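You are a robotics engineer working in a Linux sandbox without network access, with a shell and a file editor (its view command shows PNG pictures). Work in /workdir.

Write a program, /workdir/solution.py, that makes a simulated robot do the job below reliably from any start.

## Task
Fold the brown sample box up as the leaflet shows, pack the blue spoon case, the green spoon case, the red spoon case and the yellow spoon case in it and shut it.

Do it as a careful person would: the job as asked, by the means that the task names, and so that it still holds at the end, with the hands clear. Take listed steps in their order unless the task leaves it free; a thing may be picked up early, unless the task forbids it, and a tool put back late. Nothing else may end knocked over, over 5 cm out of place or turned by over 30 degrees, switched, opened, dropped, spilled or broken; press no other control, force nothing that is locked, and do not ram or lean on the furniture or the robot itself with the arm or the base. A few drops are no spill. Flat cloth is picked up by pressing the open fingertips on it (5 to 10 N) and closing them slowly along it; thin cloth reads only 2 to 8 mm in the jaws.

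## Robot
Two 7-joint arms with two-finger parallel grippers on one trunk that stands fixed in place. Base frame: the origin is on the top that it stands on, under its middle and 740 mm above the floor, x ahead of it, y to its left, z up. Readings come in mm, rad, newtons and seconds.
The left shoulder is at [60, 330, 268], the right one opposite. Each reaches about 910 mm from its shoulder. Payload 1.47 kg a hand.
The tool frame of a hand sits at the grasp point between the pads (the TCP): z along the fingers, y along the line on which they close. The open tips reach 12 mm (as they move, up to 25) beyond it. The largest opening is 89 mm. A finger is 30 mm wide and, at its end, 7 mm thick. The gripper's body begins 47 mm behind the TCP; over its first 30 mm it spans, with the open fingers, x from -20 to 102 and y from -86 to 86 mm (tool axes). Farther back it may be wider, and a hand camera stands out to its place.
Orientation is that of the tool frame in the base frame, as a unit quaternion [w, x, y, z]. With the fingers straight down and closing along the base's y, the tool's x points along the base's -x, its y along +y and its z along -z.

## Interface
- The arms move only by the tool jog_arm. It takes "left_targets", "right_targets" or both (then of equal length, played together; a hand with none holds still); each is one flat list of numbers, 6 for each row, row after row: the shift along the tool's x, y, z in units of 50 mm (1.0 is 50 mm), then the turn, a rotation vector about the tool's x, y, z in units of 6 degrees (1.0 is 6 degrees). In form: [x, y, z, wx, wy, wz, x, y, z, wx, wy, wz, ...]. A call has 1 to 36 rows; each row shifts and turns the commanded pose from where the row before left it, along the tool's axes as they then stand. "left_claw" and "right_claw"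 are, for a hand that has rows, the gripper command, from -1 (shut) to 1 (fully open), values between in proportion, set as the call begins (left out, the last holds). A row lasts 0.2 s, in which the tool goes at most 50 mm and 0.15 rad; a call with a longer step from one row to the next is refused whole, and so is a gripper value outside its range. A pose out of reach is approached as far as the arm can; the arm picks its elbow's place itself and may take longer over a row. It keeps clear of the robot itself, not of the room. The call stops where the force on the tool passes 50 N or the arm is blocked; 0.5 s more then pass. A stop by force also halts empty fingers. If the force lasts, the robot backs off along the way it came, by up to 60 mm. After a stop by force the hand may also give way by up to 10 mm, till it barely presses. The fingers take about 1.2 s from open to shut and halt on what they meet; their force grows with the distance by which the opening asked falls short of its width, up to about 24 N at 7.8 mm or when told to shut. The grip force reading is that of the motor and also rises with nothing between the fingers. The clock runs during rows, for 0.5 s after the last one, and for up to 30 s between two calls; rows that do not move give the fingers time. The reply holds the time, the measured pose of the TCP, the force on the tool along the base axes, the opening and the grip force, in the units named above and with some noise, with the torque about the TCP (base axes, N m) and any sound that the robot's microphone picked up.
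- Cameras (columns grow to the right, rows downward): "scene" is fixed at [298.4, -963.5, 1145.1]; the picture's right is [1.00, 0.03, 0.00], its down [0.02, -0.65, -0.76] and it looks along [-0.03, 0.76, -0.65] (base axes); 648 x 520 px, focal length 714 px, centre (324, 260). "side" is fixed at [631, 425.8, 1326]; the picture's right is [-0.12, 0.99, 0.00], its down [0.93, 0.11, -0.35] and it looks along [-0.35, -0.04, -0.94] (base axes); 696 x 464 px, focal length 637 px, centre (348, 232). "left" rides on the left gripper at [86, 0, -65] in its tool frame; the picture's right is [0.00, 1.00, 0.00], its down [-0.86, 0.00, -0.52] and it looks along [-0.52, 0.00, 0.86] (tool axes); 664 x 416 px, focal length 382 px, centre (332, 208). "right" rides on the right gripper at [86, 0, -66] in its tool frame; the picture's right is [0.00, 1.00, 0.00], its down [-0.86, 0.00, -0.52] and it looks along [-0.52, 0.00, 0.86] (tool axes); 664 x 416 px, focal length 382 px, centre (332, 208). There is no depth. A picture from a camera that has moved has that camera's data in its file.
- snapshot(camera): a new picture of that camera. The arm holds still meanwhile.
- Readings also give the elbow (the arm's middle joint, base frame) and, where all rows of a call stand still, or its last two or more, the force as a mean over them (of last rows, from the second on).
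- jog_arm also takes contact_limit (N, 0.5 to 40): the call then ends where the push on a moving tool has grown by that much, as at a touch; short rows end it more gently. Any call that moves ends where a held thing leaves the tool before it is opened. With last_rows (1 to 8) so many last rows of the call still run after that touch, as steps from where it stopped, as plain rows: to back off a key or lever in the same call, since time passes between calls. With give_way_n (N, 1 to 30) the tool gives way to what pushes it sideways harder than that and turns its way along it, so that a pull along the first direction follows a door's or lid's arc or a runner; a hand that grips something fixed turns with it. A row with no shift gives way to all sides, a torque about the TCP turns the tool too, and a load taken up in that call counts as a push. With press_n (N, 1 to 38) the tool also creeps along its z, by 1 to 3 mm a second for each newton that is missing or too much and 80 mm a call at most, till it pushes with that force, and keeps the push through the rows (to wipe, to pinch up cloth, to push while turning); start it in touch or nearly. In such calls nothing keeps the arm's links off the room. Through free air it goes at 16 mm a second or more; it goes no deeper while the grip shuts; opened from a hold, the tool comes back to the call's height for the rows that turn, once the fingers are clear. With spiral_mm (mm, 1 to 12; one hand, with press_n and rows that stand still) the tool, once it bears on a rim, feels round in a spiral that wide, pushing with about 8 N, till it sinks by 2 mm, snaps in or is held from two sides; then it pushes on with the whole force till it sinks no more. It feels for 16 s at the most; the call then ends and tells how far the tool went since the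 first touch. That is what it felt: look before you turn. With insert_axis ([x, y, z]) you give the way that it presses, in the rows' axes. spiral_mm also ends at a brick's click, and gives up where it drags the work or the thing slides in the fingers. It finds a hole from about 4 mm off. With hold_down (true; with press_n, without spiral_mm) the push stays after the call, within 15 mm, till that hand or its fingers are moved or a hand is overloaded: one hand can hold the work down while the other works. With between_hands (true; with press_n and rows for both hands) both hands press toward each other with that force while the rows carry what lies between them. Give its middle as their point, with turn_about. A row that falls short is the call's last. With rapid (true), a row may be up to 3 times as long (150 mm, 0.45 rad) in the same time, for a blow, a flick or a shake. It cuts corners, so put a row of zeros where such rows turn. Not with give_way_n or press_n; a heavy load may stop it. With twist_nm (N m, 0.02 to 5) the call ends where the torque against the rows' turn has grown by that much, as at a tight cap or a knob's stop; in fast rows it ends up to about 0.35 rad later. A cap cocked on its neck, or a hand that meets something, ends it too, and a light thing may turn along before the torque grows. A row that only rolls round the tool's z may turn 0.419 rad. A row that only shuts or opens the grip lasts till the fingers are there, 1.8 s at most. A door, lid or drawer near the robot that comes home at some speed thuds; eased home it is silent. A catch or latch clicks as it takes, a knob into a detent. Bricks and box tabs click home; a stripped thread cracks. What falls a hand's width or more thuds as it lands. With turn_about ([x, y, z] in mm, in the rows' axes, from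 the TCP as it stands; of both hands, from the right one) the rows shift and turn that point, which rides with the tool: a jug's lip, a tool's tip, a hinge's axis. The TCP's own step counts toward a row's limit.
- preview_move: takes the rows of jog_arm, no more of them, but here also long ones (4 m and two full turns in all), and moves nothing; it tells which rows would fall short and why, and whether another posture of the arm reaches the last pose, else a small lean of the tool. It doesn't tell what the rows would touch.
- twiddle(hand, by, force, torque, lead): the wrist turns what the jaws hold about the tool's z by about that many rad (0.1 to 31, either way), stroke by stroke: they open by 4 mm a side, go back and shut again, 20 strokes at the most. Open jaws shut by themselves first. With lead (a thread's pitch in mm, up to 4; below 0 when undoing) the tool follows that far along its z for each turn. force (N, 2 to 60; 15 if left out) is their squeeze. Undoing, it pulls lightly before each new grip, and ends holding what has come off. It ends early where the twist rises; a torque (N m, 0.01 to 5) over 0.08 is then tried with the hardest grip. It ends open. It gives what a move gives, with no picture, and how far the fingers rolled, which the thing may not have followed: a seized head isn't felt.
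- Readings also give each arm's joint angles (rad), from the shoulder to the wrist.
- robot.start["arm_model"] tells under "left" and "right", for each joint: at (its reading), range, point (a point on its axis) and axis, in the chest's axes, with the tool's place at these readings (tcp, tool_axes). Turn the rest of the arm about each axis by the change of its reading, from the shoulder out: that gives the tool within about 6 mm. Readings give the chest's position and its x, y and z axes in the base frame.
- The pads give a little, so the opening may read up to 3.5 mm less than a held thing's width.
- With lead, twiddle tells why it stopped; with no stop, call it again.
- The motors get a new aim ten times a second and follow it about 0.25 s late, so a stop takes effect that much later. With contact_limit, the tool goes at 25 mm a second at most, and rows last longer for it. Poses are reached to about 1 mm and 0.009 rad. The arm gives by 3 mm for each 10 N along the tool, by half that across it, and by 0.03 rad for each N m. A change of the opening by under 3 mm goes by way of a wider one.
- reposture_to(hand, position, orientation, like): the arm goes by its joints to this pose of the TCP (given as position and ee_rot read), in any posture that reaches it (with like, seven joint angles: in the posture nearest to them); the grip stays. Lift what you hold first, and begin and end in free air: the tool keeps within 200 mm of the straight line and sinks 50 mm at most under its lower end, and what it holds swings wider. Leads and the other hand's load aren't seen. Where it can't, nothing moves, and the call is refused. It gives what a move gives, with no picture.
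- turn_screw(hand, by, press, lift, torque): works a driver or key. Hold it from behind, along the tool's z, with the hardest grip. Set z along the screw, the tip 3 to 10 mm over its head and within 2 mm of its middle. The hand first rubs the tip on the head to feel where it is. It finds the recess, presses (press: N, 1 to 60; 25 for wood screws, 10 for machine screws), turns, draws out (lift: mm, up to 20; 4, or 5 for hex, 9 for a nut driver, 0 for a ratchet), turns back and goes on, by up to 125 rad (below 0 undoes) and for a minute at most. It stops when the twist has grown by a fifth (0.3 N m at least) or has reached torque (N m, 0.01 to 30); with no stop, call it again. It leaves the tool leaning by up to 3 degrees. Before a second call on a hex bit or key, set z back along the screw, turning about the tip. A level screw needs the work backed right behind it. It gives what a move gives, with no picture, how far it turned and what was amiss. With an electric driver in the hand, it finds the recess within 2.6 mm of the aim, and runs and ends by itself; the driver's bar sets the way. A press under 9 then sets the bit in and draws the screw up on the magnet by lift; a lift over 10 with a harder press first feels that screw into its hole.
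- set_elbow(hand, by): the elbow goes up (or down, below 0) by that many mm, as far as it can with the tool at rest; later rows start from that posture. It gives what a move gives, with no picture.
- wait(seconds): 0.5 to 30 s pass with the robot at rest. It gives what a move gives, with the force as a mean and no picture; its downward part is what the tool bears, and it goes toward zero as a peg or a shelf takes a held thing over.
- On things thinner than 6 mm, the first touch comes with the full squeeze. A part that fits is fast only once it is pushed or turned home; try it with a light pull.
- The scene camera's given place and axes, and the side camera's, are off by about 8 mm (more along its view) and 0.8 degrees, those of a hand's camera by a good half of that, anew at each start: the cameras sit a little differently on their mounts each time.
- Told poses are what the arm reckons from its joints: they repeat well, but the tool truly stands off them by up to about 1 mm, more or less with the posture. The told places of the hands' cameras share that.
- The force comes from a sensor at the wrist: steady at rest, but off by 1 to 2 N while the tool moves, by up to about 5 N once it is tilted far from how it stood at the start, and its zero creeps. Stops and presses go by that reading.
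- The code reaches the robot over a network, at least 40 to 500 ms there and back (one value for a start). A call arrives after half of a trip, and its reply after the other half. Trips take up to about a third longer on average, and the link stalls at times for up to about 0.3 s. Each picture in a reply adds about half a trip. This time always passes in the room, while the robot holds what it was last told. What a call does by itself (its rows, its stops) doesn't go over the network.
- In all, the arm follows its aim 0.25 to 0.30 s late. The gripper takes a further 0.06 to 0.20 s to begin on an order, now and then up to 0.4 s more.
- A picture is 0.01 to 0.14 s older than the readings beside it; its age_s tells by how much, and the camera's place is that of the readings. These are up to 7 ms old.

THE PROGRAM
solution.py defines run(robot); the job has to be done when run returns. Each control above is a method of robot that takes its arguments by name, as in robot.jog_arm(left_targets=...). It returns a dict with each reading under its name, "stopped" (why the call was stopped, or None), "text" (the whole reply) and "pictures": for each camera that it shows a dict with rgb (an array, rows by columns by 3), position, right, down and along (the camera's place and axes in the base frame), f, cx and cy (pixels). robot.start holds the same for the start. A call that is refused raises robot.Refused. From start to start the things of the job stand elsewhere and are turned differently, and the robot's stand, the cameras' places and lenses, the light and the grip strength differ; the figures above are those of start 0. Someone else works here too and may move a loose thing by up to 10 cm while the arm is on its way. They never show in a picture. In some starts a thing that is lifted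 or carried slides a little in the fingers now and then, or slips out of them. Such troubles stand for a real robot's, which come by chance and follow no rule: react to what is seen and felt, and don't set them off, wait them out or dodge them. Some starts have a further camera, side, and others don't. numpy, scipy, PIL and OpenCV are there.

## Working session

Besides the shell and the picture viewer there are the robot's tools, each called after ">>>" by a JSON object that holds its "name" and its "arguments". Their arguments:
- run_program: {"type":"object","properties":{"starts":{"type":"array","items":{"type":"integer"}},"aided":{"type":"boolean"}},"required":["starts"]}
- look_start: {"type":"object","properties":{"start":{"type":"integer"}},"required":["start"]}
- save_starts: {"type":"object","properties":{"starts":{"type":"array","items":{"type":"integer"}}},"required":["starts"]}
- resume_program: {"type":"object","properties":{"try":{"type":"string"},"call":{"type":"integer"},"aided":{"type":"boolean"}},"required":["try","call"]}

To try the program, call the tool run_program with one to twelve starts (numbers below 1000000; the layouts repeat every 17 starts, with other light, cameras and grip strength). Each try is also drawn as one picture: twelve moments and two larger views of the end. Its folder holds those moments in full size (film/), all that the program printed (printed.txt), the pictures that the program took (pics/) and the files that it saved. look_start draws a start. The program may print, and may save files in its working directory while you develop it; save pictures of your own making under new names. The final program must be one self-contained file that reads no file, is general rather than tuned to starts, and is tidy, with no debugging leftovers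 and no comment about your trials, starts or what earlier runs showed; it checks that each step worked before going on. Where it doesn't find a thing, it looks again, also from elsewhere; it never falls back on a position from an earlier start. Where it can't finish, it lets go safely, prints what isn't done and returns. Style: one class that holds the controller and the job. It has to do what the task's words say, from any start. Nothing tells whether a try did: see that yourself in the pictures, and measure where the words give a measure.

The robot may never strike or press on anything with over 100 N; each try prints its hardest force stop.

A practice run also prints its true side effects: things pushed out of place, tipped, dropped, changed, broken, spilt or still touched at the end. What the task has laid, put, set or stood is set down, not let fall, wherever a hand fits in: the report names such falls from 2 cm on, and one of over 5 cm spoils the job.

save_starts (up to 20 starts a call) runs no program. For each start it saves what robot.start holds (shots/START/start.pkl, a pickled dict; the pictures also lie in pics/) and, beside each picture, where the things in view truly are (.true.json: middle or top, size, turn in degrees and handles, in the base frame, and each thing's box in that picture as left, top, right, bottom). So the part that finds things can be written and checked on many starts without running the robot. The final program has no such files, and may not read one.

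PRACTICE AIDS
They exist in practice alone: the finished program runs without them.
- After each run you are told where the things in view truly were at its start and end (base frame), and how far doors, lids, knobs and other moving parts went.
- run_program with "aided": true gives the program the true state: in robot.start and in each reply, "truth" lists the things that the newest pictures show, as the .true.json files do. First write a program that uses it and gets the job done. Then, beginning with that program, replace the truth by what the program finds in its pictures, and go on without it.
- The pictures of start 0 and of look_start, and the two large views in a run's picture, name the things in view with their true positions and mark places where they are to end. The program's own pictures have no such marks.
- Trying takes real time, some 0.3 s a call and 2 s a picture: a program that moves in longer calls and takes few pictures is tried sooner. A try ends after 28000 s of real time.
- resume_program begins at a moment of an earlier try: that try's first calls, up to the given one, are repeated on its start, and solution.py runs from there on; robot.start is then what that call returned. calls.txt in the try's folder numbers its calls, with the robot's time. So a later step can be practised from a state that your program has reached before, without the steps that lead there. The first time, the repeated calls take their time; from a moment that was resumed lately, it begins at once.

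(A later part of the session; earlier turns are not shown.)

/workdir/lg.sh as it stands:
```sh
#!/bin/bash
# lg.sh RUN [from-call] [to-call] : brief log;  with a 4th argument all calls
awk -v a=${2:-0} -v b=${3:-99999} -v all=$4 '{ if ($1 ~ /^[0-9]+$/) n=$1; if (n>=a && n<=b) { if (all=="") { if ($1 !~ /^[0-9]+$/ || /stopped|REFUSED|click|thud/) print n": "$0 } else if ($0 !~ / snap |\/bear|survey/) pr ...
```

```bash
cd /workdir && cat src/d_vision.py
```

```text
    # ------------------------------------------------------------------ pictures

    def snap(self, hand):
        """A picture of a hand's camera, with what the robot hides in it marked."""
        picture = self.robot.snapshot(camera=hand)['pictures'][hand]
        shot = SimpleNamespace(
            hand=hand, rgb=np.asarray(picture['rgb']), eye=np.array(picture['position'], float), f=picture['f'],
            axes=np.column_stack([picture['right'], picture['down'], picture['along']]),
            centre=np.array([picture['cx'], picture['cy']]) - .5, warmth=None,
            balls={name: self.balls_now(name)[0] for name in HANDS})
        red, green, blue = cv2.split(cv2.blur(np.float32(shot.rgb), (3, 3)))
        dark = (np.maximum(red, blue) < 62) & (red - blue < .3 * (red + 10))
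        dark = cv2.morphologyEx(np.uint8(dark), cv2.MORPH_OPEN, np.ones((7, 7)))
        rays = unit(self.rays(shot, grid(*map(range, dark.shape[::-1]))[::2, ::2])).astype(np.float32)
        column = [(shoulder * (1, 1, 0) + UP * z, FOOT_RADIUS + 4)
                  for shoulder in self.shoulder.values() for z in range(0, 300, 35)]
        pole = [(U * x + UP * z, r) for x, z, r in ((0, 0, 52), (0, 40, 56), (45, 85, 50), (-35, 85, 50))]
        held = [(self.pose(hand)[0] + 20 * self.pose(hand)[1][:, 2], 42)] * bool(self.load[hand])
        hidden = np.zeros(rays.shape[:2], bool)
        for middle, radius in [*zip(shot.balls[OTHER[hand]], RADII + 8), *column, *pole, *held]:
            off = middle - shot.eye
            hidden |= rays @ off.astype(np.float32) > np.sqrt(max(dot(off, off) - radius ** 2, 0))
        hidden = cv2.resize(hidden.T.astype(np.uint8), dark.shape[::-1], interpolation=cv2.INTER_NEAREST)
        shot.hidden = (cv2.dilate(dark, np.ones((7, 7))) | hidden) > 0
        return shot

    def camera(self, shot, mounts=None):
        """Where a picture was taken from and the camera's axes, with the error of its mount taken out."""
        mount = (self.mounts if mounts is None else mounts)[HANDS.index(shot.hand)]
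        return shot.eye + shot.axes @ mount[:3], shot.axes @ Rotation.from_rotvec(mount[3:], degrees=True).as_matrix()

    def rays(self, shot, pixels, mounts=None):
        flat = (pixels - shot.centre) / shot.f
        return np.concatenate([flat, np.ones_like(flat[..., :1])], -1) @ self.camera(shot, mounts)[1].T

    def pixels(self, shot, points):
        eye, turn = self.camera(shot)
        local = (points - eye) @ turn
        return shot.centre + shot.f * local[..., :2] / np.maximum(local[..., 2:], 1e-3)

    def sample(self, shot, image, points):
        """An image's values where rows of points are seen; NaN outside it."""
        pixels = np.clip(self.pixels(shot, points), -9, 9999).astype(np.float32)
        return cv2.remap(image, pixels, None, cv2.INTER_LINEAR, borderValue=np.nan)

    @staticmethod
    def cast(eye, rays, height=0.0):
        """Where rays from an eye meet a level plane."""
        return eye + rays * (eye[2] - height) / np.maximum(-rays[..., 2:], .08 * norm(rays)[..., None])

    def balanced(self, shot):
        return cv2.GaussianBlur(shot.rgb.astype(np.float32) + 4, (0, 0), .7) / self.tints[shot.hand]

    def warmth(self, shot):
        """How much browner than grey each pixel is: about 0.5 on card, 0 on the table, NaN where hidden."""
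        if shot.warmth is None:
            red, green, blue = np.moveaxis(self.balanced(shot), -1, 0)
            warmth = np.log(red / blue)
            share = (green - blue) / np.maximum(red - blue, 1)
            other = cv2.blur(((warmth > .3) & ((share < .25) | (warmth > 1.25))).astype(np.float32), (5, 5)) > .5
            shot.warmth = np.where(shot.hidden | other, np.nan, np.clip(warmth, -.05, .8)).astype(np.float32)
        return shot.warmth

    def balance(self, shots):
        """Take each camera's colour cast from the grey that fills most of its pictures."""
        for hand in {shot.hand for shot in shots}:
            colours = np.concatenate([shot.rgb[::6, ::6].reshape(-1, 3) for shot in shots if shot.hand == hand]) + 4.0
            ratios = np.log(colours / colours[:, 1:2])[colours[:, 1] > 80]
            grey = np.zeros(3)
            for reach in (.25, .12, .08):
                grey = np.median(ratios[abs(ratios - grey).max(1) < reach], axis=0)
            self.tints[hand] = np.exp(grey).astype(np.float32)

    # ------------------------------------------------------------------ finding the box

    def shadow(self, eye, place, shape):
        """The corners of each panel as cast on the table from an eye."""
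        corners = self.cast(eye, spread(place, np.concatenate(list(shape.values()))) - eye)[:, :2]
        return np.split(corners, np.cumsum([len(panel) for panel in shape.values()])[:-1])

    @staticmethod
    def raster(polygons, corner, size, cell):
        mask = np.zeros(size, np.uint8)
        for polygon in polygons:
            hull = cv2.convexHull(np.int32(np.round((polygon - corner)[:, ::-1] / cell * 16)))
            cv2.fillConvexPoly(mask, hull, 1, shift=4)
        return mask

    def plan_view(self, shot, corner, size, cell):
        """A picture laid on the table: 1 for card, -1 for anything else, 0 where hidden or too far."""
        ground = grid(np.arange(size[0]) * cell + corner[0], np.arange(size[1]) * cell + corner[1], [0])[:, :, 0]
        card = np.nan_to_num(np.clip((self.sample(shot, self.warmth(shot), ground) - .2) / .08, -1, 1))
        return card * (norm(ground - shot.eye) < 2.3 * shot.eye[2])

    def search(self, shots):
        """Put the box where its outline from above covers the most card."""
        cell, size = 5.0, (260, 400)
        card = sum(self.plan_view(shot, MAP_CORNER, size, cell) for shot in shots)
        card = np.clip(card, -1, 1).astype(np.float32)
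        best = 0.0
        for angle in range(0, 360, 4):
            outline = [spread((0, 0, angle), corners)[:, :2] for corners in panels(self.folds).values()]
            mask = self.raster(outline, -60 * cell, (121, 121), cell)
            score = cv2.filter2D(card, -1, mask.astype(np.float32), borderType=cv2.BORDER_CONSTANT) / mask.sum()
            if score.max() > best:
                best = score.max()
                self.place = np.r_[MAP_CORNER[:2] + cell * np.array(np.unravel_index(score.argmax(), size)), angle]
        return best

    def scan(self, shots, states, strides=()):
        """Take the set of crease angles and, by these strides, the place whose silhouette covers the most card."""
        corner, size, cell = self.place[:2] - 450, (360, 360), 2.5
        cards = [(self.camera(shot)[0], self.plan_view(shot, corner, size, cell)) for shot in shots]
        shapes = [panels({**self.folds, **state}) for state in states]

        def score(place, state):
            return sum((card * self.raster(self.shadow(eye, place, shapes[state]), corner, size, cell)).sum()
                       for eye, card in cards) - .3 * state

        best = 0
        for stride in [*strides, 0]:
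            moves = np.r_[[0 * U], np.eye(3), -np.eye(3)] * (stride, stride, stride / 3)
            for _ in range(6 * bool(stride)):
                move = max(moves, key=lambda move: score(self.place + move, best))
                self.place = self.place + move
                if not move.any():
                    break
            best = max(range(len(states)), key=lambda state: score(self.place, state))
        self.folds = {**self.folds, **states[best]}
        return score(self.place, best)

    def contour(self, shot, reach):
        """Points of the box's silhouette, as shares of pairs of corners, and the card's edge seen near each."""
        eye = self.camera(shot)[0]
        polygons = self.shadow(eye, self.place, panels(self.folds))
        corners, pairs, first = np.concatenate(polygons), [], 0
        for polygon in polygons:
            hull = cv2.convexHull(np.float32(polygon), returnPoints=False)[:, 0] + first
            first += len(polygon)
            for a, b in zip(hull, np.roll(hull, -1)):
                count = min(int(norm(corners[b] - corners[a]) / 6), 40)
                pairs += [(a, b, (k + .5) / count) for k in range(count)]
        a, b, share = (np.array(column) for column in zip(*pairs))
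        points = corners[a] + (corners[b] - corners[a]) * share[:, None]
        normals = unit(corners[b] - corners[a])[:, ::-1] * (1, -1)
        mask = self.raster(polygons, self.place[:2] - 500, (1000, 1000), 1.0)
        outer = ~np.any([mask[tuple(np.clip(np.round(points + normals * d - self.place[:2] + 500), 0, 999).astype(int).T)]
                         for d in (2, 5)], axis=0)
        offsets = np.arange(-reach - 3, reach + 3.1, .5)
        lines = points[:, None] + normals[:, None] * offsets[:, None]
        lines = np.concatenate([lines, 0 * lines[..., :1]], -1)
        windows = np.lib.stride_tricks.sliding_window_view(self.sample(shot, self.warmth(shot), lines), 13, axis=1)
        inside, outside = windows[..., :6].mean(2), windows[..., 7:].mean(2)
        drop = np.where((inside > .16) & (outside < np.clip(inside / 2, .1, .3)), inside - outside, 0)
        found = np.argmax(drop * np.exp(-(offsets[6:-6] / reach) ** 2 * (.7 if reach > 6 else .1)), axis=1)
        rows = np.arange(len(points))
        shown = outer & (norm(points - eye[:2]) < 1.9 * eye[2]) & np.isfinite(drop + inside + outside)[:, len(offsets) // 2 - 6]
        good = shown & (drop[rows, found] > .12) & np.isfinite(inside + outside)[rows, np.minimum(found + 2, drop.shape[1] - 1)]
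        return SimpleNamespace(a=a[good], b=b[good], share=share[good, None], normals=normals[good], shown=shown.sum(),
                               pixels=self.pixels(shot, lines[rows, found + 6])[good],
                               close=(abs(offsets[found + 6])[good] < 2.6).sum())

    def fit(self, shots, creases=(), reaches=(12, 6, 4), calibrate=False, slack=20.0, doubt=0.0):
        """Fit the box's place, some creases and, if asked, the cameras' mounts; gives the share of outline that fits."""
        spreads = np.r_[slack, slack, .4 * slack, np.full(len(creases), 8.0), np.tile([3, 3, 7, .35, .35, .35], 2 * calibrate)]
        prior = np.r_[self.place, [self.folds.get(name, 0.0) for name in creases], np.zeros(12 * calibrate)]
        values = np.r_[prior[:3 + len(creases)], self.mounts.ravel()[:12 * calibrate]]

        def unpack(x):
            return (x[:3], {**self.folds, **dict(zip(creases, x[3:]))}, x[-12:].reshape(2, 6) if calibrate else self.mounts)

        def misses(x):
            place, folds, mounts = unpack(x)
            corners, parts = spread(place, np.concatenate(list(panels(folds).values()))), []
            for shot, seen in zip(shots, contours):
                eye = self.camera(shot, mounts)[0]
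                model = self.cast(eye, corners[seen.a] * (1 - seen.share) + corners[seen.b] * seen.share - eye)
                miss = model - self.cast(eye, self.rays(shot, seen.pixels, mounts))
                parts.append(dot(miss[:, :2], seen.normals) * np.minimum(1, 350 / norm(model - eye)))
            miss = np.concatenate(parts) / scale
            return np.r_[np.sign(miss) * np.sqrt(np.log1p(miss ** 2)), 2 * (x - prior) / spreads]

        for reach in reaches:
            contours, scale = [self.contour(shot, reach) for shot in shots], reach / 4
            values = least_squares(misses, values, x_scale=spreads, max_nfev=12).x
            self.place, self.folds, self.mounts = unpack(values)
        contours = [self.contour(shot, 4) for shot in shots]
        return (sum(seen.close for seen in contours) + doubt * 15) / (sum(seen.shown for seen in contours) + 15)

    # ------------------------------------------------------------------ finding the cases

    def sight_case(self, shot, colour):
        """How well a picture shows a case, a dark outline round its colour and a pale spoon, and where."""
        def slopes(image):
            return np.dstack([cv2.Sobel(np.float32(image), cv2.CV_32F, *order) / 8 for order in ((1, 0), (0, 1))])

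        def match(image, template):
            return cv2.filter2D(image, -1, np.float32(template), borderType=cv2.BORDER_CONSTANT)

        hue, saturation, value = np.moveaxis(cv2.cvtColor(self.balanced(shot) / 255, cv2.COLOR_RGB2HSV), -1, 0)
        low, high, vivid = HUES[colour]
        tinge = np.clip(1.5 * saturation / vivid - .5, 0, 1) * ((hue - low) % 360 < high - low) * (value > .09)
        labels, _ = ndimage.label(cv2.dilate(np.uint8(cv2.blur(tinge, (3, 3)) > .6), np.ones((9, 9))))
        eye, best, steps = self.camera(shot)[0], (0.0, None), np.arange(-80.0, 81)
        for label in np.argsort(-np.bincount(labels.ravel())[1:])[:4] + 1:
            points = self.cast(eye, self.rays(shot, np.argwhere(labels == label)[:, ::-1]), 13.0)
            middle, extent = (points.min(0) + points.max(0)) / 2, np.ptp(points, axis=0).max()
            if not 25 < extent < 170 or norm(middle - eye) > 1.7 * eye[2] or self.support(middle) < 0:
                continue
            plane = middle + grid(steps, steps, [0])[:, :, 0]
            seen = np.nan_to_num(self.sample(shot, tinge, plane))
            edge = np.nan_to_num(slopes(-np.log(self.sample(shot, value * (1 - saturation) + .06, plane))))
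            edge /= norm(edge)[..., None] + .04
            for angle in range(0, 180, 3):
                corners = spread((*middle[:2], angle), CASE_CORNERS)
                whole, spoon = (self.raster([self.cast(eye, points - eye, 13.0)[:, :2]], middle[:2] - 55, (111, 111), 1.0)
                                for points in (corners, middle + (corners - middle) * (.3, .2, 0) + 6 * UP))
                outline = slopes(cv2.GaussianBlur(np.float32(whole), (0, 0), .8))
                score = sum(match(edge[..., k], outline[..., k]) for k in (0, 1)) / norm(outline).sum()
                score *= np.clip(5 * match(seen, whole / whole.sum() - .5 * spoon / spoon.sum()), 0, 1)
                if score.max() > best[0]:
                    best = score.max(), np.r_[plane[np.unravel_index(score.argmax(), score.shape)][:2], angle]
        return best

    def spot_cases(self, shots, colours):
        """Note where these cases are; gives those that were seen."""
        sights = {colour: max((self.sight_case(shot, colour) for shot in shots), key=lambda sight: sight[0])
                  for colour in colours}
        seen = {colour: place for colour, (score, place) in sights.items() if score > .42
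                or score > .15 and colour in self.cases and abs(wrap(place - self.cases[colour], 180)).max() < 7}
        self.cases.update(seen)
        return set(seen)

    # ------------------------------------------------------------------ mapping the room

    def depth(self, first, second):
        """Points on the edges that two pictures of one camera, a step apart, both show."""
        (eye, turn), (other_eye, other_turn) = self.camera(first), self.camera(second)
        across = unit(other_eye - eye)
        common = axes(turn[:, 2] - across * dot(turn[:, 2], across), across)
        size = first.hidden.shape[::-1] if abs(dot(across, turn[:, 0])) > .7 else first.hidden.shape
        lens, level_lens = (np.array([[first.f, 0, x], [0, first.f, y], [0, 0, 1]])
                            for x, y in (first.centre, np.divide(size, 2)))
        warps = [level_lens @ common.T @ own @ np.linalg.inv(lens) for own in (turn, other_turn)]
        greys = [cv2.warpPerspective(cv2.GaussianBlur(cv2.cvtColor(shot.rgb, cv2.COLOR_RGB2GRAY), (0, 0), .9), warp, size,
                                     borderMode=cv2.BORDER_REPLICATE) for shot, warp in zip((first, second), warps)]
        matcher = cv2.StereoSGBM_create(0, 160, 7, P1=200, P2=800, disp12MaxDiff=1, preFilterCap=63,
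                                        uniquenessRatio=25, speckleWindowSize=60, speckleRange=1)
        shifts = matcher.compute(*(np.pad(grey, ((0, 0), (160, 0)), 'edge') for grey in greys))[:, 160:] / 16
        slope_x, slope_y = (abs(cv2.Sobel(greys[0], cv2.CV_32F, *order)) / 8 for order in ((1, 0), (0, 1)))
        hidden, other_hidden = (cv2.warpPerspective(np.uint8(shot.hidden), warp, size, borderValue=1)
                                for shot, warp in zip((first, second), warps))
        rows, columns = np.nonzero((shifts > 20) & (slope_x > 2.2) & (slope_x > .6 * slope_y) & (hidden == 0))
        matched = np.int32(columns - shifts[rows, columns])
        keep = (matched > 6) & (other_hidden[rows, np.maximum(matched, 0)] == 0)
        rows, columns = rows[keep], columns[keep]
        rays = np.c_[columns, rows, np.ones(len(rows))] @ np.linalg.inv(level_lens).T @ common.T
        points = eye + rays * (first.f * norm(other_eye - eye) / shifts[rows, columns])[:, None]
        return points[(points[:, 2] > -12) & (norm(points - eye) < 700)]

    def robot_parts(self):
        """Points that fill the pole between the arms, its foot and its bracket."""
        points = grid(np.arange(-80, 81, CELL), np.arange(-50, 51, CELL), np.arange(0, 450, CELL)).reshape(-1, 3)
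        x, y, z = points.T
        return points[(np.hypot(x, y) < np.where(z < 70, 50, 25)) | ((abs(y) < 35) & (z > 60) & (z < 110))]

    def chart(self, points, inside):
        """Make the fields of distance from things and from where a wall might stand."""
        def distances(solids):
            cells = np.round((solids - MAP_CORNER) / CELL).astype(int)
            empty = np.ones(MAP_SHAPE, bool)
            empty[tuple(cells[np.all((cells >= 0) & (cells < MAP_SHAPE), axis=1)].T)] = False
            return ndimage.distance_transform_edt(empty, CELL)

        self.inside = np.concatenate([self.inside, inside])
        walls = ConvexHull(self.inside[:, :2]).equations
        ground = MAP_CORNER[:2] + CELL * grid(*map(range, MAP_SHAPE[:2]))
        within = -(ground @ walls[:, :2].T + walls[:, 2]).max(-1)
        self.things = points
        self.field = np.minimum(distances(np.concatenate([points, self.robot_parts()])), within[..., None])
        self.ground = np.minimum(cKDTree(points[:, :2]).query(ground)[0], np.maximum(within, 28 + within / 10))

    @staticmethod
    def discs(middles, radii):
        return (np.asarray(middles)[:, None] + heading(np.arange(0, 360, 15)) * np.reshape(radii, (-1, 1, 1))).reshape(-1, 3)

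    def table_edges(self, points):
        """Long straight lines at the table's height with the robot and the box on one side, as half-planes."""
        stands = np.array([self.place, *self.shoulder.values(), *self.cases.values()])[:, :2]
        cells = np.unique(np.round(points[:, :2] / 6), axis=0) * 6
        lines = []
        for _ in range(8):
            normals = heading(np.arange(0, 180, .5))[:, :2]
            votes = np.array([np.histogram(cells @ normal, 800, (-1600, 1600))[0] for normal in normals])
            votes = ndimage.convolve1d(votes, [1, 2, 1], axis=1)
            turn, step = np.unravel_index(votes.argmax(), votes.shape)
            normal, offset = normals[turn], step * 4.0 - 1598
            on = abs(cells @ normal - offset) < 9
            along = np.unique(np.round(cells[on] @ (normal[::-1] * (1, -1)) / 20))
            cells = cells[~on]
            if len(along) < 8:
                break
            sides = np.sign(offset - stands @ normal)
            if np.ptp(along) >= 13 and abs(sides.sum()) == len(sides):
                lines.append(np.r_[-normal, offset] * sides[0])
        return np.reshape(lines, (-1, 3))

    def map_room(self, triples):
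        """Sort what the stereo pictures show into the robot, the box, the table's edges and other things."""
        clouds = []
        for middle, *others in triples:
            points = np.concatenate([self.depth(middle, other) for other in others])
            off = np.min([(norm(points[:, None] - balls) - RADII).min(1) for balls in middle.balls.values()], axis=0)
            clouds.append(points[off > 25])
        points = np.concatenate(clouds)
        points = points[self.off_robot(points) > 12]
        corner, size = self.place[:2] - 500, (500, 500)
        outline = [spread(self.place, corners)[:, :2] for corners in panels(self.folds).values()]
        on_box = cv2.dilate(self.raster(outline, corner, size, 2.0), np.ones((9, 9)))
        points = points[on_box[tuple(np.clip((points[:, :2] - corner) / 2, 0, 499).astype(int).T)] == 0]
        cells, index, counts = np.unique(np.round(points / 6), axis=0, return_inverse=True, return_counts=True)
        points = np.stack([np.bincount(index.ravel(), column) for column in points.T], -1) / counts[:, None]
        crowd = np.array([counts[near].sum() for near in cKDTree(points).query_ball_point(points, 18)])
        extent = cKDTree(points).query_ball_point(points, 40, return_length=True)
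        tall = (points[:, 2] > 9) & (crowd > 60) & (extent > 25)
        alone = cKDTree(np.r_[points[tall, :2], [[0, 0]]]).query(points[:, :2])[0] > 14
        self.table = self.table_edges(points[alone & (points[:, 2] < 9)])
        things = points[tall | ~alone & (crowd > 60) & (abs(points[:, 2] - 8) < 12)]
        things = things[(self.support(things) > 12) | (things[:, 2] > 20)]
        things[:, 2] = np.maximum(things[:, 2], 0)
        tree = cKDTree(things[:, :2])
        _, groups = connected_components(tree.sparse_distance_matrix(tree, 15))
        things = things[np.isin(groups, groups[self.off_robot(things) > np.where(things[:, 2] > 30, 75, 130)])]
        unseen = things[things[:, 2] > 100, None] + UP * np.arange(20, 160, 20)[:, None]
        work = np.r_[spread(self.place, edges(self.folds)), np.reshape(list(self.cases.values()), (-1, 3))]
        self.chart(np.r_[things, unseen.reshape(-1, 3)], np.r_[things, self.discs(work, 150)])

    def support(self, points):
        """How far points lie inside the table's edges."""
        return (points[..., :2] @ self.table[:, :2].T + self.table[:, 2]).min(-1, initial=999)

    # ------------------------------------------------------------------ looking round

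    def lookouts(self, hand, targets):
        """Free poses to look down from, and which of the targets each shows."""
        spots = grid(np.arange(0, 520, 50), np.arange(-700, 701, 50), [LOOKOUT]).reshape(-1, 3)
        turns = np.array([axes(-UP, heading(angle)) for angle in range(0, 360, 30)])
        points, turns = np.repeat(spots, len(turns), 0), np.tile(turns, (len(spots), 1, 1))
        free = np.min([self.room(hand, points + turns @ step, turns) for step in (0 * U, *STEREO_STEPS)], axis=0) > 10
        points, turns = points[free], turns[free]
        eyes = points + turns @ CAMERA_PLACE
        sight = targets - eyes[:, None]
        local = sight @ (turns @ CAMERA_AXES)
        right, down = np.moveaxis(local[..., :2] / np.maximum(local[..., 2:], 1), -1, 0)
        shown = (abs(right) < .72) & (down > -.42) & (down < np.where(abs(right) < .25, .08, .4))
        for foot in (*self.shoulder.values(), 0 * U):
            flat, off = sight[..., :2], foot[:2] - eyes[:, None, :2]
            nearest = flat * np.clip(dot(off, flat) / np.maximum(dot(flat, flat), 1), 0, 1)[..., None]
            shown &= norm(nearest - off) > FOOT_RADIUS
        return list(zip(points, turns)), shown

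    def views(self, targets, hands=HANDS, again=.1):
        """Go to one lookout after the other, each the best for what is least seen yet; yields the hand."""
        options = [(hand, pose, shown) for hand in hands for pose, shown in zip(*self.lookouts(hand, targets))]
        weights = np.ones((len(options), len(targets)))
        shown = np.array([option[2] for option in options]).reshape(weights.shape)
        sides = np.array([option[1][1][:, 0] for option in options])
        for _ in range(min(len(options), 16)):
            far = np.array([norm(pose[0] - self.aim[hand][0]) for hand, pose, _ in options])
            best = int(np.argmax((weights * shown).sum(1) * (1 - far / 4000)))
            hand, pose, seen = options[best]
            gain = (weights[best] * seen).mean()
            alike = (1 + sides @ sides[best]) / 2
            weights[:, seen] *= (again + (1 - again) * again * (1 - alike))[:, None]
            try:
                self.travel({hand: pose})
            except Trouble:
                weights[best] = 0
                continue
            yield hand, gain

    def stereo(self, hand):
        """Three pictures of a hand's camera: from where it is and from a step along each of its picture's axes."""
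        start, shots = self.aim[hand], [self.snap(hand)]
        for step in STEREO_STEPS:
            self.jog({hand: [moved(start, start[1] @ step)]}, rest=1)
            shots.append(self.snap(hand))
        return shots
```

```bash
cd /workdir && cat dev/w.py mk.py lw.sh dev/st.py; ls runs/066_start0 runs/066_start4; ls sv | head -30
```

```text
import base64, pickle, sys, time, zlib, traceback
np.set_printoptions(precision=1, suppress=True, linewidth=250)
SH={'left front ear':'LFE','right front ear':'RFE','left back ear':'LBE','right back ear':'RBE','left side':'LS','right side':'RS','front wall':'FW','wall top':'WT','inner wall':'IW','back wall':'BW','lid':'LID','lid flap':'FL','left lid wing':'LW','right lid wing':'RW','flap':'FL','left wing':'LW','right wing':'RW'}
LOG=open('log.txt','w')
def log(*a): print(*a,file=LOG,flush=True)
class Spy:
    def __init__(s,r): s.r=r; s.start=r.start; s.Refused=r.Refused; s.n=0; s.job=None; s.T={}; s.t=0
    def __getattr__(s,name):
        f=getattr(s.r,name)
        def call(**k):
            fr=sys._getframe(1); st=[]
            while fr and fr.f_code.co_name!='run':
                if fr.f_code.co_name not in('jog','go','nudge','<listcomp>','<genexpr>','attempt','follow','views'): st.append(fr.f_code.co_name)
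                fr=fr.f_back
            s.n+=1
            try: o=f(**k)
            except s.Refused as e: log(s.n,'REFUSED',e); s.n-=1; raise
            j=s.job; w='/'.join(list(dict.fromkeys(st[::-1]))[-3:])
            if name=='preview_move': log(s.n,'PREVIEW',o['text']); return o
            if name=='snapshot':
                for t in o.get('truth',[]): s.T[t['name']]=t
                s.seen={t['name'] for t in o.get('truth',[])}
                log(s.n,'snap',k['camera'],w)
            else:
                s.t=o['time_s']; pl=j.place if j.place is not None and 'survey' not in st else np.zeros(3); out=[]
                for h in HANDS:
                    mv=k.get('hand')==h or any(k.get(h+'_targets',[])) or h+'_claw' in k; F=(np.array(o[h+'_ft_force'])-j.zero[h])@yaw(pl[2])
                    if mv: out.append('%s %s F%s g%.1f'%(h[0].upper(),(np.array(o[h+'_position'])-pl*(1,1,0))@yaw(pl[2]),F,o[h+'_finger_gap']))
                    elif norm(F)>4: out.append('%s F%s'%(h[0],F))
                snd=[l for l in o['text'].splitlines() if 'sound' in l.lower() or 'heard' in l.lower() or 'micro' in l.lower()]
                log(s.n,'%.0fs'%s.t,name[:3],w,*out,o['stopped'] or '',*snd)
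            return o
        return call
class Dev(Job):
    def truth(s):
        T=s.robot.T; b=T.get('brown sample box')
        if not b: return ''
        tp=np.array([*b['centre'][:2],b['yaw']-90]); e=s.place-tp; e[2]=wrap(e[2],180); e=np.r_[(e*(1,1,0))@yaw(s.place[2])[:,:2],e[2]]
        return 'ERR %s tilt %s '%(e,b['tilt'])+' '.join(f"{SH[n[17:]]}={t['now']:.0f}" for n,t in T.items() if 'now' in t and n[17:] in SH and abs(t['now'])>.5)
    def fit(s,*a,**k):
        r=Job.fit(s,*a,**k); log('  FIT %.2f'%r,s.place,' '.join('%s=%.0f'%(SH.get(n,n),v) for n,v in s.folds.items() if abs(v)>.5 and n in SH)); t=s.truth()
        if t: log('  TRU',t)
        return r
    def sight_case(s,shot,c):
        r=Job.sight_case(s,shot,c); s.sc[c]=max(s.sc.get(c,0),r[0]); return r
    def spot_cases(s,shots,colours,*a,**k):
        s.sc={}
        r=Job.spot_cases(s,shots,colours,*a,**k)
        for c in colours:
            t=s.robot.T.get(c+' spoon case'); si=[]
            log('  CASE',c,s.cases.get(c) if c in r else None,'%.2f'%s.sc.get(c,0),'true',t and (t['centre'],t['yaw'],t['tilt']))
        return r
    def plan_move(s,steps,*a):
        t=time.time(); o=Job.plan_move(s,steps,*a); r=o[1:]; log('  MOVE',r[0],r[1][0],r[1][1][:,0],r[2][0],'->',r[2][-1],len(r[2]),r[3],'%.0fs'%(time.time()-t)); return o
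    def travel(s,*a,**k):
        try: return Job.travel(s,*a,**k)
        except NoWay as e: log('  NOWAY',e); raise
    def attempt(s,steps):
        d={k:v for k,v in s.__dict__.items() if k not in('robot','field','ground','last','survey','go')}
        pickle.dump(d,open('state%d.pkl'%s.robot.n,'wb')); log('== STEP',steps[0][0],'call',s.robot.n,'try',s.tries[steps[0][0]],'t %.0f'%s.robot.t,'real %.0f'%(time.time()-T0))
        if steps[0][0]==STOP: raise KeyboardInterrupt
        try: return Job.attempt(s,steps)
        except Trouble as e:
            log('!! TROUBLE',steps[0][0],e)
            if 'short' in str(e) or 'stopped' in str(e):
                log('   TEXT',' | '.join(l for l in s.last['text'].split('\n') if not l.startswith(('left_','right_','chest','time'))))
                for h in HANDS: log('   ARM',h,s.pose(h)[0],'x',s.pose(h)[1][:,0],'q',(s.joints(h)*10).round()/10,'el',np.array(s.last[h+'_elbow']),'model el',s.posture(h,*stack([s.pose(h)]))[0][3][0])
            if ONCE: exec(ONCE,{**globals(),'j':s,'r':s.robot}); raise KeyboardInterrupt
            raise
T0=time.time()
def run(robot):
    r=Spy(robot)
    if RESUME:
        j=Dev.__new__(Dev); j.__dict__.update(pickle.loads(zlib.decompress(base64.b64decode(RESUME)))); j.robot=r; j.__dict__.setdefault('barred',[]); j.__dict__.setdefault('clicks',0); j.last=robot.start; r.n=CALL
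        if 'left_position' not in j.last or True: r.job=j; j.last=r.wait(seconds=.5)
        j.chart(j.things,np.zeros((0,3))); j.survey=lambda:None
        for h in HANDS:
            if norm(j.aim[h][0]-j.pose(h)[0])>15: j.aim[h]=j.pose(h); log('AIM RESET',h)
    else: j=Dev(r)
    r.job=j
    try: exec(PATCH,{**globals(),'j':j,'r':r}); j.run()
    except KeyboardInterrupt: print('stopped')
    except Exception: print(traceback.format_exc()[-1500:]); log(traceback.format_exc())
    log('END t %.0f'%r.t,'real %.0f'%(time.time()-T0))
"""mk.py [stop=NAME] [from=RUN:CALL] [patch=CODE]: build solution.py with the dev wrapper"""
import sys,subprocess,base64,zlib
a=dict(x.split('=',1) for x in sys.argv[1:])
res,call='',0
if a.get('patch','').endswith('.py'): a['patch']=open(a['patch']).read()
if a.get('once','').endswith('.py'): a['once']=open(a['once']).read()
if 'from' in a:
    run,call=a['from'].split(':'); res=base64.b64encode(zlib.compress(open(f'runs/{run}/state{call}.pkl','rb').read())).decode()
open('/tmp/opt.py','w').write(f"\n\nSTOP={a.get('stop')!r}\nCALL={call}\nPATCH={a.get('patch','')!r}\nONCE={a.get('once','')!r}\nRESUME={res!r}\n")
subprocess.run(['./build.sh','/tmp/opt.py','dev/w.py'])
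#!/bin/bash
# lw.sh RUN from to [regex]: calls with the holding hand's force left out
./lg.sh $1 $2 $3 1 | grep -E "${4:-.}" | sed -E 's/ [lr] F\[[^]]*\]//g; s/ [0-9]+s (jog|rep|wai) / /; s/[a-z_]+\/([a-z_]+) /\1 /; s/[a-z_]+\/([a-z_]+) /\1 /' | cut -c1-${W:-120}
"""load a state pkl into an offline job"""
import sys,pickle,importlib.util,subprocess,numpy as np
sys.path.insert(0,'/workdir/dev')
src=''.join(open('/workdir/src/'+f).read() for f in 'a_head.py b_util.py b_init.py c_motion.py d_vision.py e_plan.py f_ops.py g_job.py'.split())
exec(compile(src,'sol','exec'))
np.set_printoptions(precision=1,suppress=True,linewidth=200)
def load(run,call):
    j=Job.__new__(Job); j.__dict__.update(pickle.load(open(f'/workdir/runs/{run}/state{call}.pkl','rb')))
    j.chart(j.things,np.zeros((0,3)))
    if not hasattr(j,'last'):
        j.last={}
        for h in HANDS:
            p,R=j.aim[h]; q=Rotation.from_matrix(R).as_quat()
            j.last.update({h+'_position':p,h+'_ee_rot':[q[3],*q[:3]],h+'_joint angles':j.posture(h,p[None],R[None])[1][0],h+'_finger_gap':0})
    return j
runs/066_start0:
calls.txt
film
film.png
log.txt
pics
printed.txt
solution.py
state109.pkl
state138.pkl
state155.pkl
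state174.pkl
state192.pkl
state228.pkl
state280.pkl
state347.pkl
state410.pkl
state472.pkl
state559.pkl
state624.pkl
state63.pkl
state657.pkl
state710.pkl
state740.pkl
state754.pkl
state769.pkl
state784.pkl
state799.pkl
state830.pkl

runs/066_start4:
calls.txt
film
film.png
log.txt
pics
printed.txt
solution.py
state224.pkl
state251.pkl
state271.pkl
state308.pkl
state327.pkl
state350.pkl
state411.pkl
state452.pkl
state456.pkl
state504.pkl
state552.pkl
state580.pkl
state629.pkl
state643.pkl
state657.pkl
state676.pkl
state684.pkl
state694.pkl
state71.pkl
0.pkl
1.pkl
10.pkl
11.pkl
2.pkl
3.pkl
4.pkl
5.pkl
6.pkl
7.pkl
8.pkl
9.pkl
job0.pkl
job1.pkl
job10.pkl
job11.pkl
job2.pkl
job3.pkl
job4.pkl
job5.pkl
job6.pkl
job7.pkl
job8.pkl
job9.pkl
```

```bash
cd /workdir && for s in 0 2 8 13; do echo "--- $s"; grep -n "== STEP" runs/066_start$s/log.txt | tail -3; tail -4 runs/066_start$s/log.txt | cut -c1-420; done; cat dev/v3.py dev/p1.py
```

```text
--- 0
946:== STEP yellow call 784 try 0 t 1240 real 2168
966:== STEP back wall call 799 try 0 t 1266 real 2198
1004:== STEP lid call 830 try 0 t 1326 real 2303
867 snap right settle/look/snap
  FIT 0.87 [328.5 144.9  84.5] LS=90 LFE=90 LBE=90 RS=90 RFE=90 RBE=90 FW=90 WT=90 IW=90 LW=90 RW=90 FL=90 BW=89 LID=91
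  TRU ERR [ 1.2 -2.4 -0.5] tilt 0 LS=89 LBE=89 BW=88 LFE=90 LW=82 FW=89 LID=96 WT=87 RS=89 RBE=89 FL=84 RW=83 RFE=90 IW=92
END t 1396 real 2392
--- 2
796:== STEP back wall call 632 try 0 t 1089 real 1824
811:== STEP back wall call 640 try 1 t 1100 real 1840
848:== STEP lid call 670 try 0 t 1159 real 1931
707 snap right settle/look/snap
  FIT 0.94 [ 352.1 -294.1  421.1] RS=90 RFE=90 RBE=90 LS=90 LFE=90 LBE=90 FW=90 WT=90 IW=90 LW=90 RW=90 FL=90 BW=87 LID=90
  TRU ERR [ 0.4 -1.   0.1] tilt 0 LW=85 FL=84 LID=96 RS=89 RFE=90 LBE=89 RBE=89 FW=89 BW=88 WT=82 RW=85 LS=89 IW=97 LFE=90
END t 1233 real 2034
--- 8
653:== STEP yellow call 521 try 0 t 909 real 1583
723:== STEP back wall call 576 try 0 t 1014 real 1718
761:== STEP lid call 607 try 0 t 1076 real 1841
666 snap right settle/look/snap
  FIT 0.93 [418.2 250.   32.3] FL=90 LS=90 LFE=90 LBE=90 RS=90 RFE=90 RBE=90 FW=90 WT=90 IW=90 LW=90 RW=90 BW=86 LID=89
  TRU ERR [0.7 0.7 0.3] tilt 0 LID=96 LW=85 FL=84 BW=88 LBE=89 RW=83 RBE=89 LS=89 RS=89 RFE=90 FW=89 LFE=90 WT=86 IW=93
END t 1193 real 1993
--- 13
1575:== STEP lid call 1242 try 5 t 2199 real 3603
1641:== STEP lid call 1297 try 6 t 2302 real 3783
1696:== STEP lid call 1341 try 7 t 2390 real 3929
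1379 2472s jog withdraw/let_go/rise L [-45.5   0.  123.5] F[-0.2  0.2 -0.7] g84.0 
1380 2473s jog withdraw/let_go R [113.   -0.5 103.4] F[ 0.1 -0.4 -0.3] g79.6 
1381 2474s jog withdraw/let_go/rise R [113.1  -0.2 124.4] F[-0.   0.2  0.2] g79.6 
END t 2474 real 4061
from v1 import *
def mapim(j,pts=None,k=.42):
    im=np.full((int(1300*k),int(2000*k),3),255,np.uint8)
    def px(p): return np.int32(np.c_[(1000-p[:,1])*k,(900-p[:,0])*k])
    g=MAP_CORNER[:2]+CELL*grid(*map(range,MAP_SHAPE[:2])).reshape(-1,2)
    for x,y in px(g[(j.field[:,:,44].ravel()<=0)&(np.arange(len(g))%3==0)]): cv2.circle(im,(x,y),0,(0,0,0),-1)
    for x,y in px(g[(j.support(g)<0)]): cv2.circle(im,(x+2,y+2),0,(0,160,255),-1)
    if pts is not None:
        for x,y in px(pts): cv2.circle(im,(x,y),0,(190,190,190),-1)
    t=j.things[np.argsort(j.things[:,2])]
    for (x,y),z in zip(px(t),t[:,2]): cv2.circle(im,(x,y),1,(0,170,0) if z<20 else (0,0,255) if z<60 else (255,140,0) if z<150 else (255,0,0),-1)
    for c in panels(j.folds).values(): cv2.polylines(im,[px(spread(j.place,c[:len(c)//2]))],True,(140,90,30))
    for sh in j.shoulder.values(): cv2.circle(im,tuple(px(sh[None])[0]),int(66*k),(0,0,0))
    for n in ('box leaflet','steel tray','laundry basket'):
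        if n in j.T:
            t=j.T[n]; s=np.array(t['size'])/2; c=spread((*t['centre'][:2],t['yaw']),np.array([(a*s[0],b*s[1],0) for a,b in ((1,1),(1,-1),(-1,-1),(-1,1))])); cv2.polylines(im,[px(c)],True,(200,0,200))
    return im[int(130*k):int(1230*k),int(100*k):int(1900*k)]
if __name__=='__main__':
  ims=[]
  for n in map(int,sys.argv[1:]):
    j,triples,cal=load(n); shots=[t[0] for t in triples]; t0=time.time()
    j.balance(shots+cal); j.search(shots); j.fit(shots,reaches=(24,12,6)); b=j.fit(shots+cal,reaches=(12,12,6,4),calibrate=True)
    j.spot_cases(shots+cal,HUES); e=[]
    for c in HUES:
        t=j.T[c+' spoon case']; e.append(np.r_[j.cases[c][:2]-t['centre'][:2],wrap(j.cases[c][2]-t['yaw'],180)] if c in j.cases else None)
    t1=time.time(); j.map_room(triples)
    print(n,'%.2f'%b,wrap(j.place-j.true),*e,len(j.table),'%.1fs'%(time.time()-t1))
    im=mapim(j).copy(); cv2.putText(im,str(n),(5,25),0,1,(0,0,0),2); ims.append(im)
    for s in cal+shots: s.warmth=None
    pickle.dump({k:v for k,v in j.__dict__.items() if k!='robot'},open(f'sv/job{n}.pkl','wb'))
  for i in range(0,len(ims),6): save(f'v/map{i//6}.png',ims[i:i+6])
from v3 import *
def job(n):
    j=Job.__new__(Job); j.__dict__.update(pickle.load(open(f'sv/job{n}.pkl','rb'))); j.done=set(); j.packed=[]; j.goal=None; j.barred=[]
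    j.cases={c:np.r_[j.T[c+' spoon case']['centre'][:2],j.T[c+' spoon case']['yaw']] for c in HUES}
    return j
def finish(j,name,way):
    j.done.add(name)
    if 'side' in name: j.folds[name]=82; j.folds[name[:-4]+'front ear']=j.folds[name[:-4]+'back ear']=-33
    elif name=='front wall': j.folds.update(ROLLED)
    elif name in HUES: j.packed.append(way.slot)
    elif name=='back wall': j.folds.update({'back wall':40,'lid':2})
    else: j.folds[name]=72 if name=='flap' else 83
if __name__=='__main__':
  ims=[]
  for n in map(int,sys.argv[1:]):
    j=job(n); log=[]; t0=time.time(); im=mapim(j).copy(); k=.42
    def px(p): return np.int32(np.c_[(900-p[:,1])*k,(770-p[:,0])*k])
    try:
      for it in range(40):
        steps=j.steps()
        if not steps: break
        if not j.done: steps=j.opening(steps)
        name,st,act=steps[0]; M,O=j.leeway(name,st(name),j.place[None],99); m=M.max(0); o=[O[M[:,0].argmax()]] if O else []
        if m[0]>0 and j.goal is None: finish(j,name,o[0][0]); log.append('%s%s%.0f'%(''.join(w[0] for w in name.split()).upper(),o[0][1][0],m[0]))
        else:
            _,hand,pose,leg,last=j.plan_move(steps); j.goal=1; j.place=leg[-1]; log.append('>%s%d(%.0f,%.0f,%.0f)'%(hand[0],len(leg),*leg[-1][:2],wrap(leg[-1][2])))
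            cv2.polylines(im,[px(leg)],False,(0,0,0),2)
            if last:
                j.goal=None
                for c in panels(j.folds).values(): cv2.polylines(im,[px(spread(j.place,c[:len(c)//2]))],True,[(255,0,0),(0,150,0),(0,0,255),(0,0,0)][len(j.done)//4])
    except Trouble as e: log.append(str(e))
    print(n,' '.join(log),'%.0fs'%(time.time()-t0)); cv2.putText(im,str(n),(5,25),0,1,(0,0,0),2); ims.append(im)
  for i in range(0,len(ims),6): save(f'v/plan{i//6}.png',ims[i:i+6])
```

```bash
cd /workdir && W=130 ./lw.sh 066_start0 238 285; echo; grep -n "STEP front" runs/066_start8/log.txt runs/066_start2/log.txt runs/066_start4/log.txt runs/066_start13/log.txt
```

```text
 FIT 1.00 [275. -9.4 88.2] LS=78 LFE=80 LBE=90 RS=78 RFE=80 RBE=90
 TRU ERR [0.6 0. -0.8] tilt 0 LS=76 LBE=84 LFE=81 RS=74 RBE=92 RFE=81
239 descend L [177.7 14.8 124.4] F[0.5 0.1 0.2] g0.0 
240 descend L [177.7 14.8 28.7] F[-0. 0.2 -0.2] g0.0 
241 catch_edge L [178. 14.9 24.8] F[0.2 0.7 2.9] g0.0 
242 catch_edge L [172.6 14.6 24.9] F[2.8 0.3 4.2] g0.0 
243 catch_edge L [170.7 14.8 24.7] F[6. 0.1 5.1] g0.0 
244 catch_edge L [170.1 14.9 24.5] F[8.7 -0.5 6.2] g0.0 
245 catch_edge L [169.3 15.5 24.6] F[11.4 -0.8 7.] g0.0 
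246 prise L [167.9 16.9 29.4] F[7.4 1.4 -0.5] g0.0 
247 prise L [165.2 17.5 39.4] F[10. 0.9 0.6] g0.0 
248 prise L [159.9 18.2 49.8] F[12.9 2.8 3.2] g0.0 
249 prise L [148.7 17.5 62.1] F[9.1 5. 5.1] g0.0 
250 leave_edge L [155.1 15.6 72.8] F[-0.5 0.2 -0.2] g0.0 
251 leave_edge L [179.9 14.9 69.3] F[-0.3 0.2 -0.5] g0.0 
252 lift_front L [149.2 30.5 63.8] F[-0.2 -0. 0.1] g60.1 
253 descend 
254 descend L [149.5 30.2 26.2] F[0.1 -0.2 0.4] g60.1 
255 lift_front L [123.1 34.6 30.3] F[13.8 4.3 2.5] g63.4 
256 lift_front L [124.2 34.2 38.5] F[19.5 6.1 11.6] g20.8 
257 lift_front L [70.8 28.2 85.1] F[7.3 -6.1 1.3] g7.6 
258 lift_front L [71.8 30.4 94.8] F[0.1 0. -0.5] g39.9 
259 lift_front L [85.1 29.7 134.6] F[-0. 0.1 -0.2] g39.9 
260 roll_front L [167.4 30.1 82.1] F[0.3 0. 0.] g39.9 
261 roll_front L [59.1 30.3 84.1] F[-0.2 -0.2 -0.2] g39.9 
264 steer L [55.4 29.9 75.] F[0.2 -0.2 -0.1] g39.9 
265 steer L [51.4 29.6 62.3] F[0.1 0.1 0.] g39.9 
266 steer L [51.2 30.3 52.4] F[0. -0.3 -0.2] g39.9 
267 steer L [52.1 30. 45.2] F[-0.2 -0. 0.1] g34.0 
268 steer L [54.1 30.2 38.9] F[-0.3 -0.3 0.2] g28.7 
269 steer L [54.6 29.3 30.6] F[0. 0. 0.] g28.7 
270 roll_front L [60.3 29.9 29.8] F[-2.5 1.3 0.] g5.0 
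271 grip L [61.5 29.9 30.1] F[-0.1 0.1 -0.2] g24.1 
!! TROUBLE front wall the front wall is 5 mm thick
272 grip L [61.6 29.9 30.1] F[-0.2 -0. 0.1] g39.9 
273 let_go L [61.5 29.8 39.5] F[-0.3 -0.1 -0.4] g39.9 
274 rise L [61.3 30.2 125.4] F[-0.1 -0.1 -0.4] g39.9 
275 let_go R [-32.9 -48.3 27.2] F[1.2 -0.3 2.8] g0.0 
276 rise R [-33.5 -47.2 123.3] F[-0. 0.1 -0.3] g0.0 
277 overlook L [61.1 29.4 270.3] F[0. 0. -0.1] g39.9 
278 overlook R [-34.1 -46.7 268.6] F[-0.2 -0. -0.5] g0.0 
 FIT 0.90 [280.8 -32.2 94.1] LS=79 LFE=80 LBE=90 RS=74 RFE=80 RBE=90 FW=4 WT=16 IW=22
 TRU ERR [0.7 -1.8 0.1] tilt 0 LS=77 LBE=84 LFE=81 FW=2 WT=31 RS=74 RBE=91 RFE=66 IW=9
== STEP front wall call 280 try 1 t 450 real 832
281 grip L [87. 27.1 270.] F[0.1 0.2 -0.2] g0.0 R [-15. -39. 268.8] F[0.1 -0. -0.1] g0.0 
282 travel L [179.5 14.9 124.8] F[-0. -0.3 -0.3] g0.0 
283 travel R [-31.2 -48.1 125.2] F[0.1 0.2 0.6] g0.0 
 FIT 0.95 [280.8 -32.2 94.1] LS=80 LFE=80 LBE=90 RS=74 RFE=80 RBE=90 FW=3 WT=16 IW=23
 TRU ERR [0.6 -1.8 0.1] tilt 0 LS=77 LBE=84 LFE=81 FW=2 WT=31 RS=74 RBE=91 RFE=66 IW=9

runs/066_start8/log.txt:417:== STEP front wall call 328 try 0 t 563 real 987
runs/066_start2/log.txt:456:== STEP front wall call 357 try 0 t 610 real 1058
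runs/066_start4/log.txt:446:== STEP front wall call 350 try 0 t 578 real 1048
runs/066_start13/log.txt:901:== STEP front wall call 704 try 0 t 1191 real 1964
```

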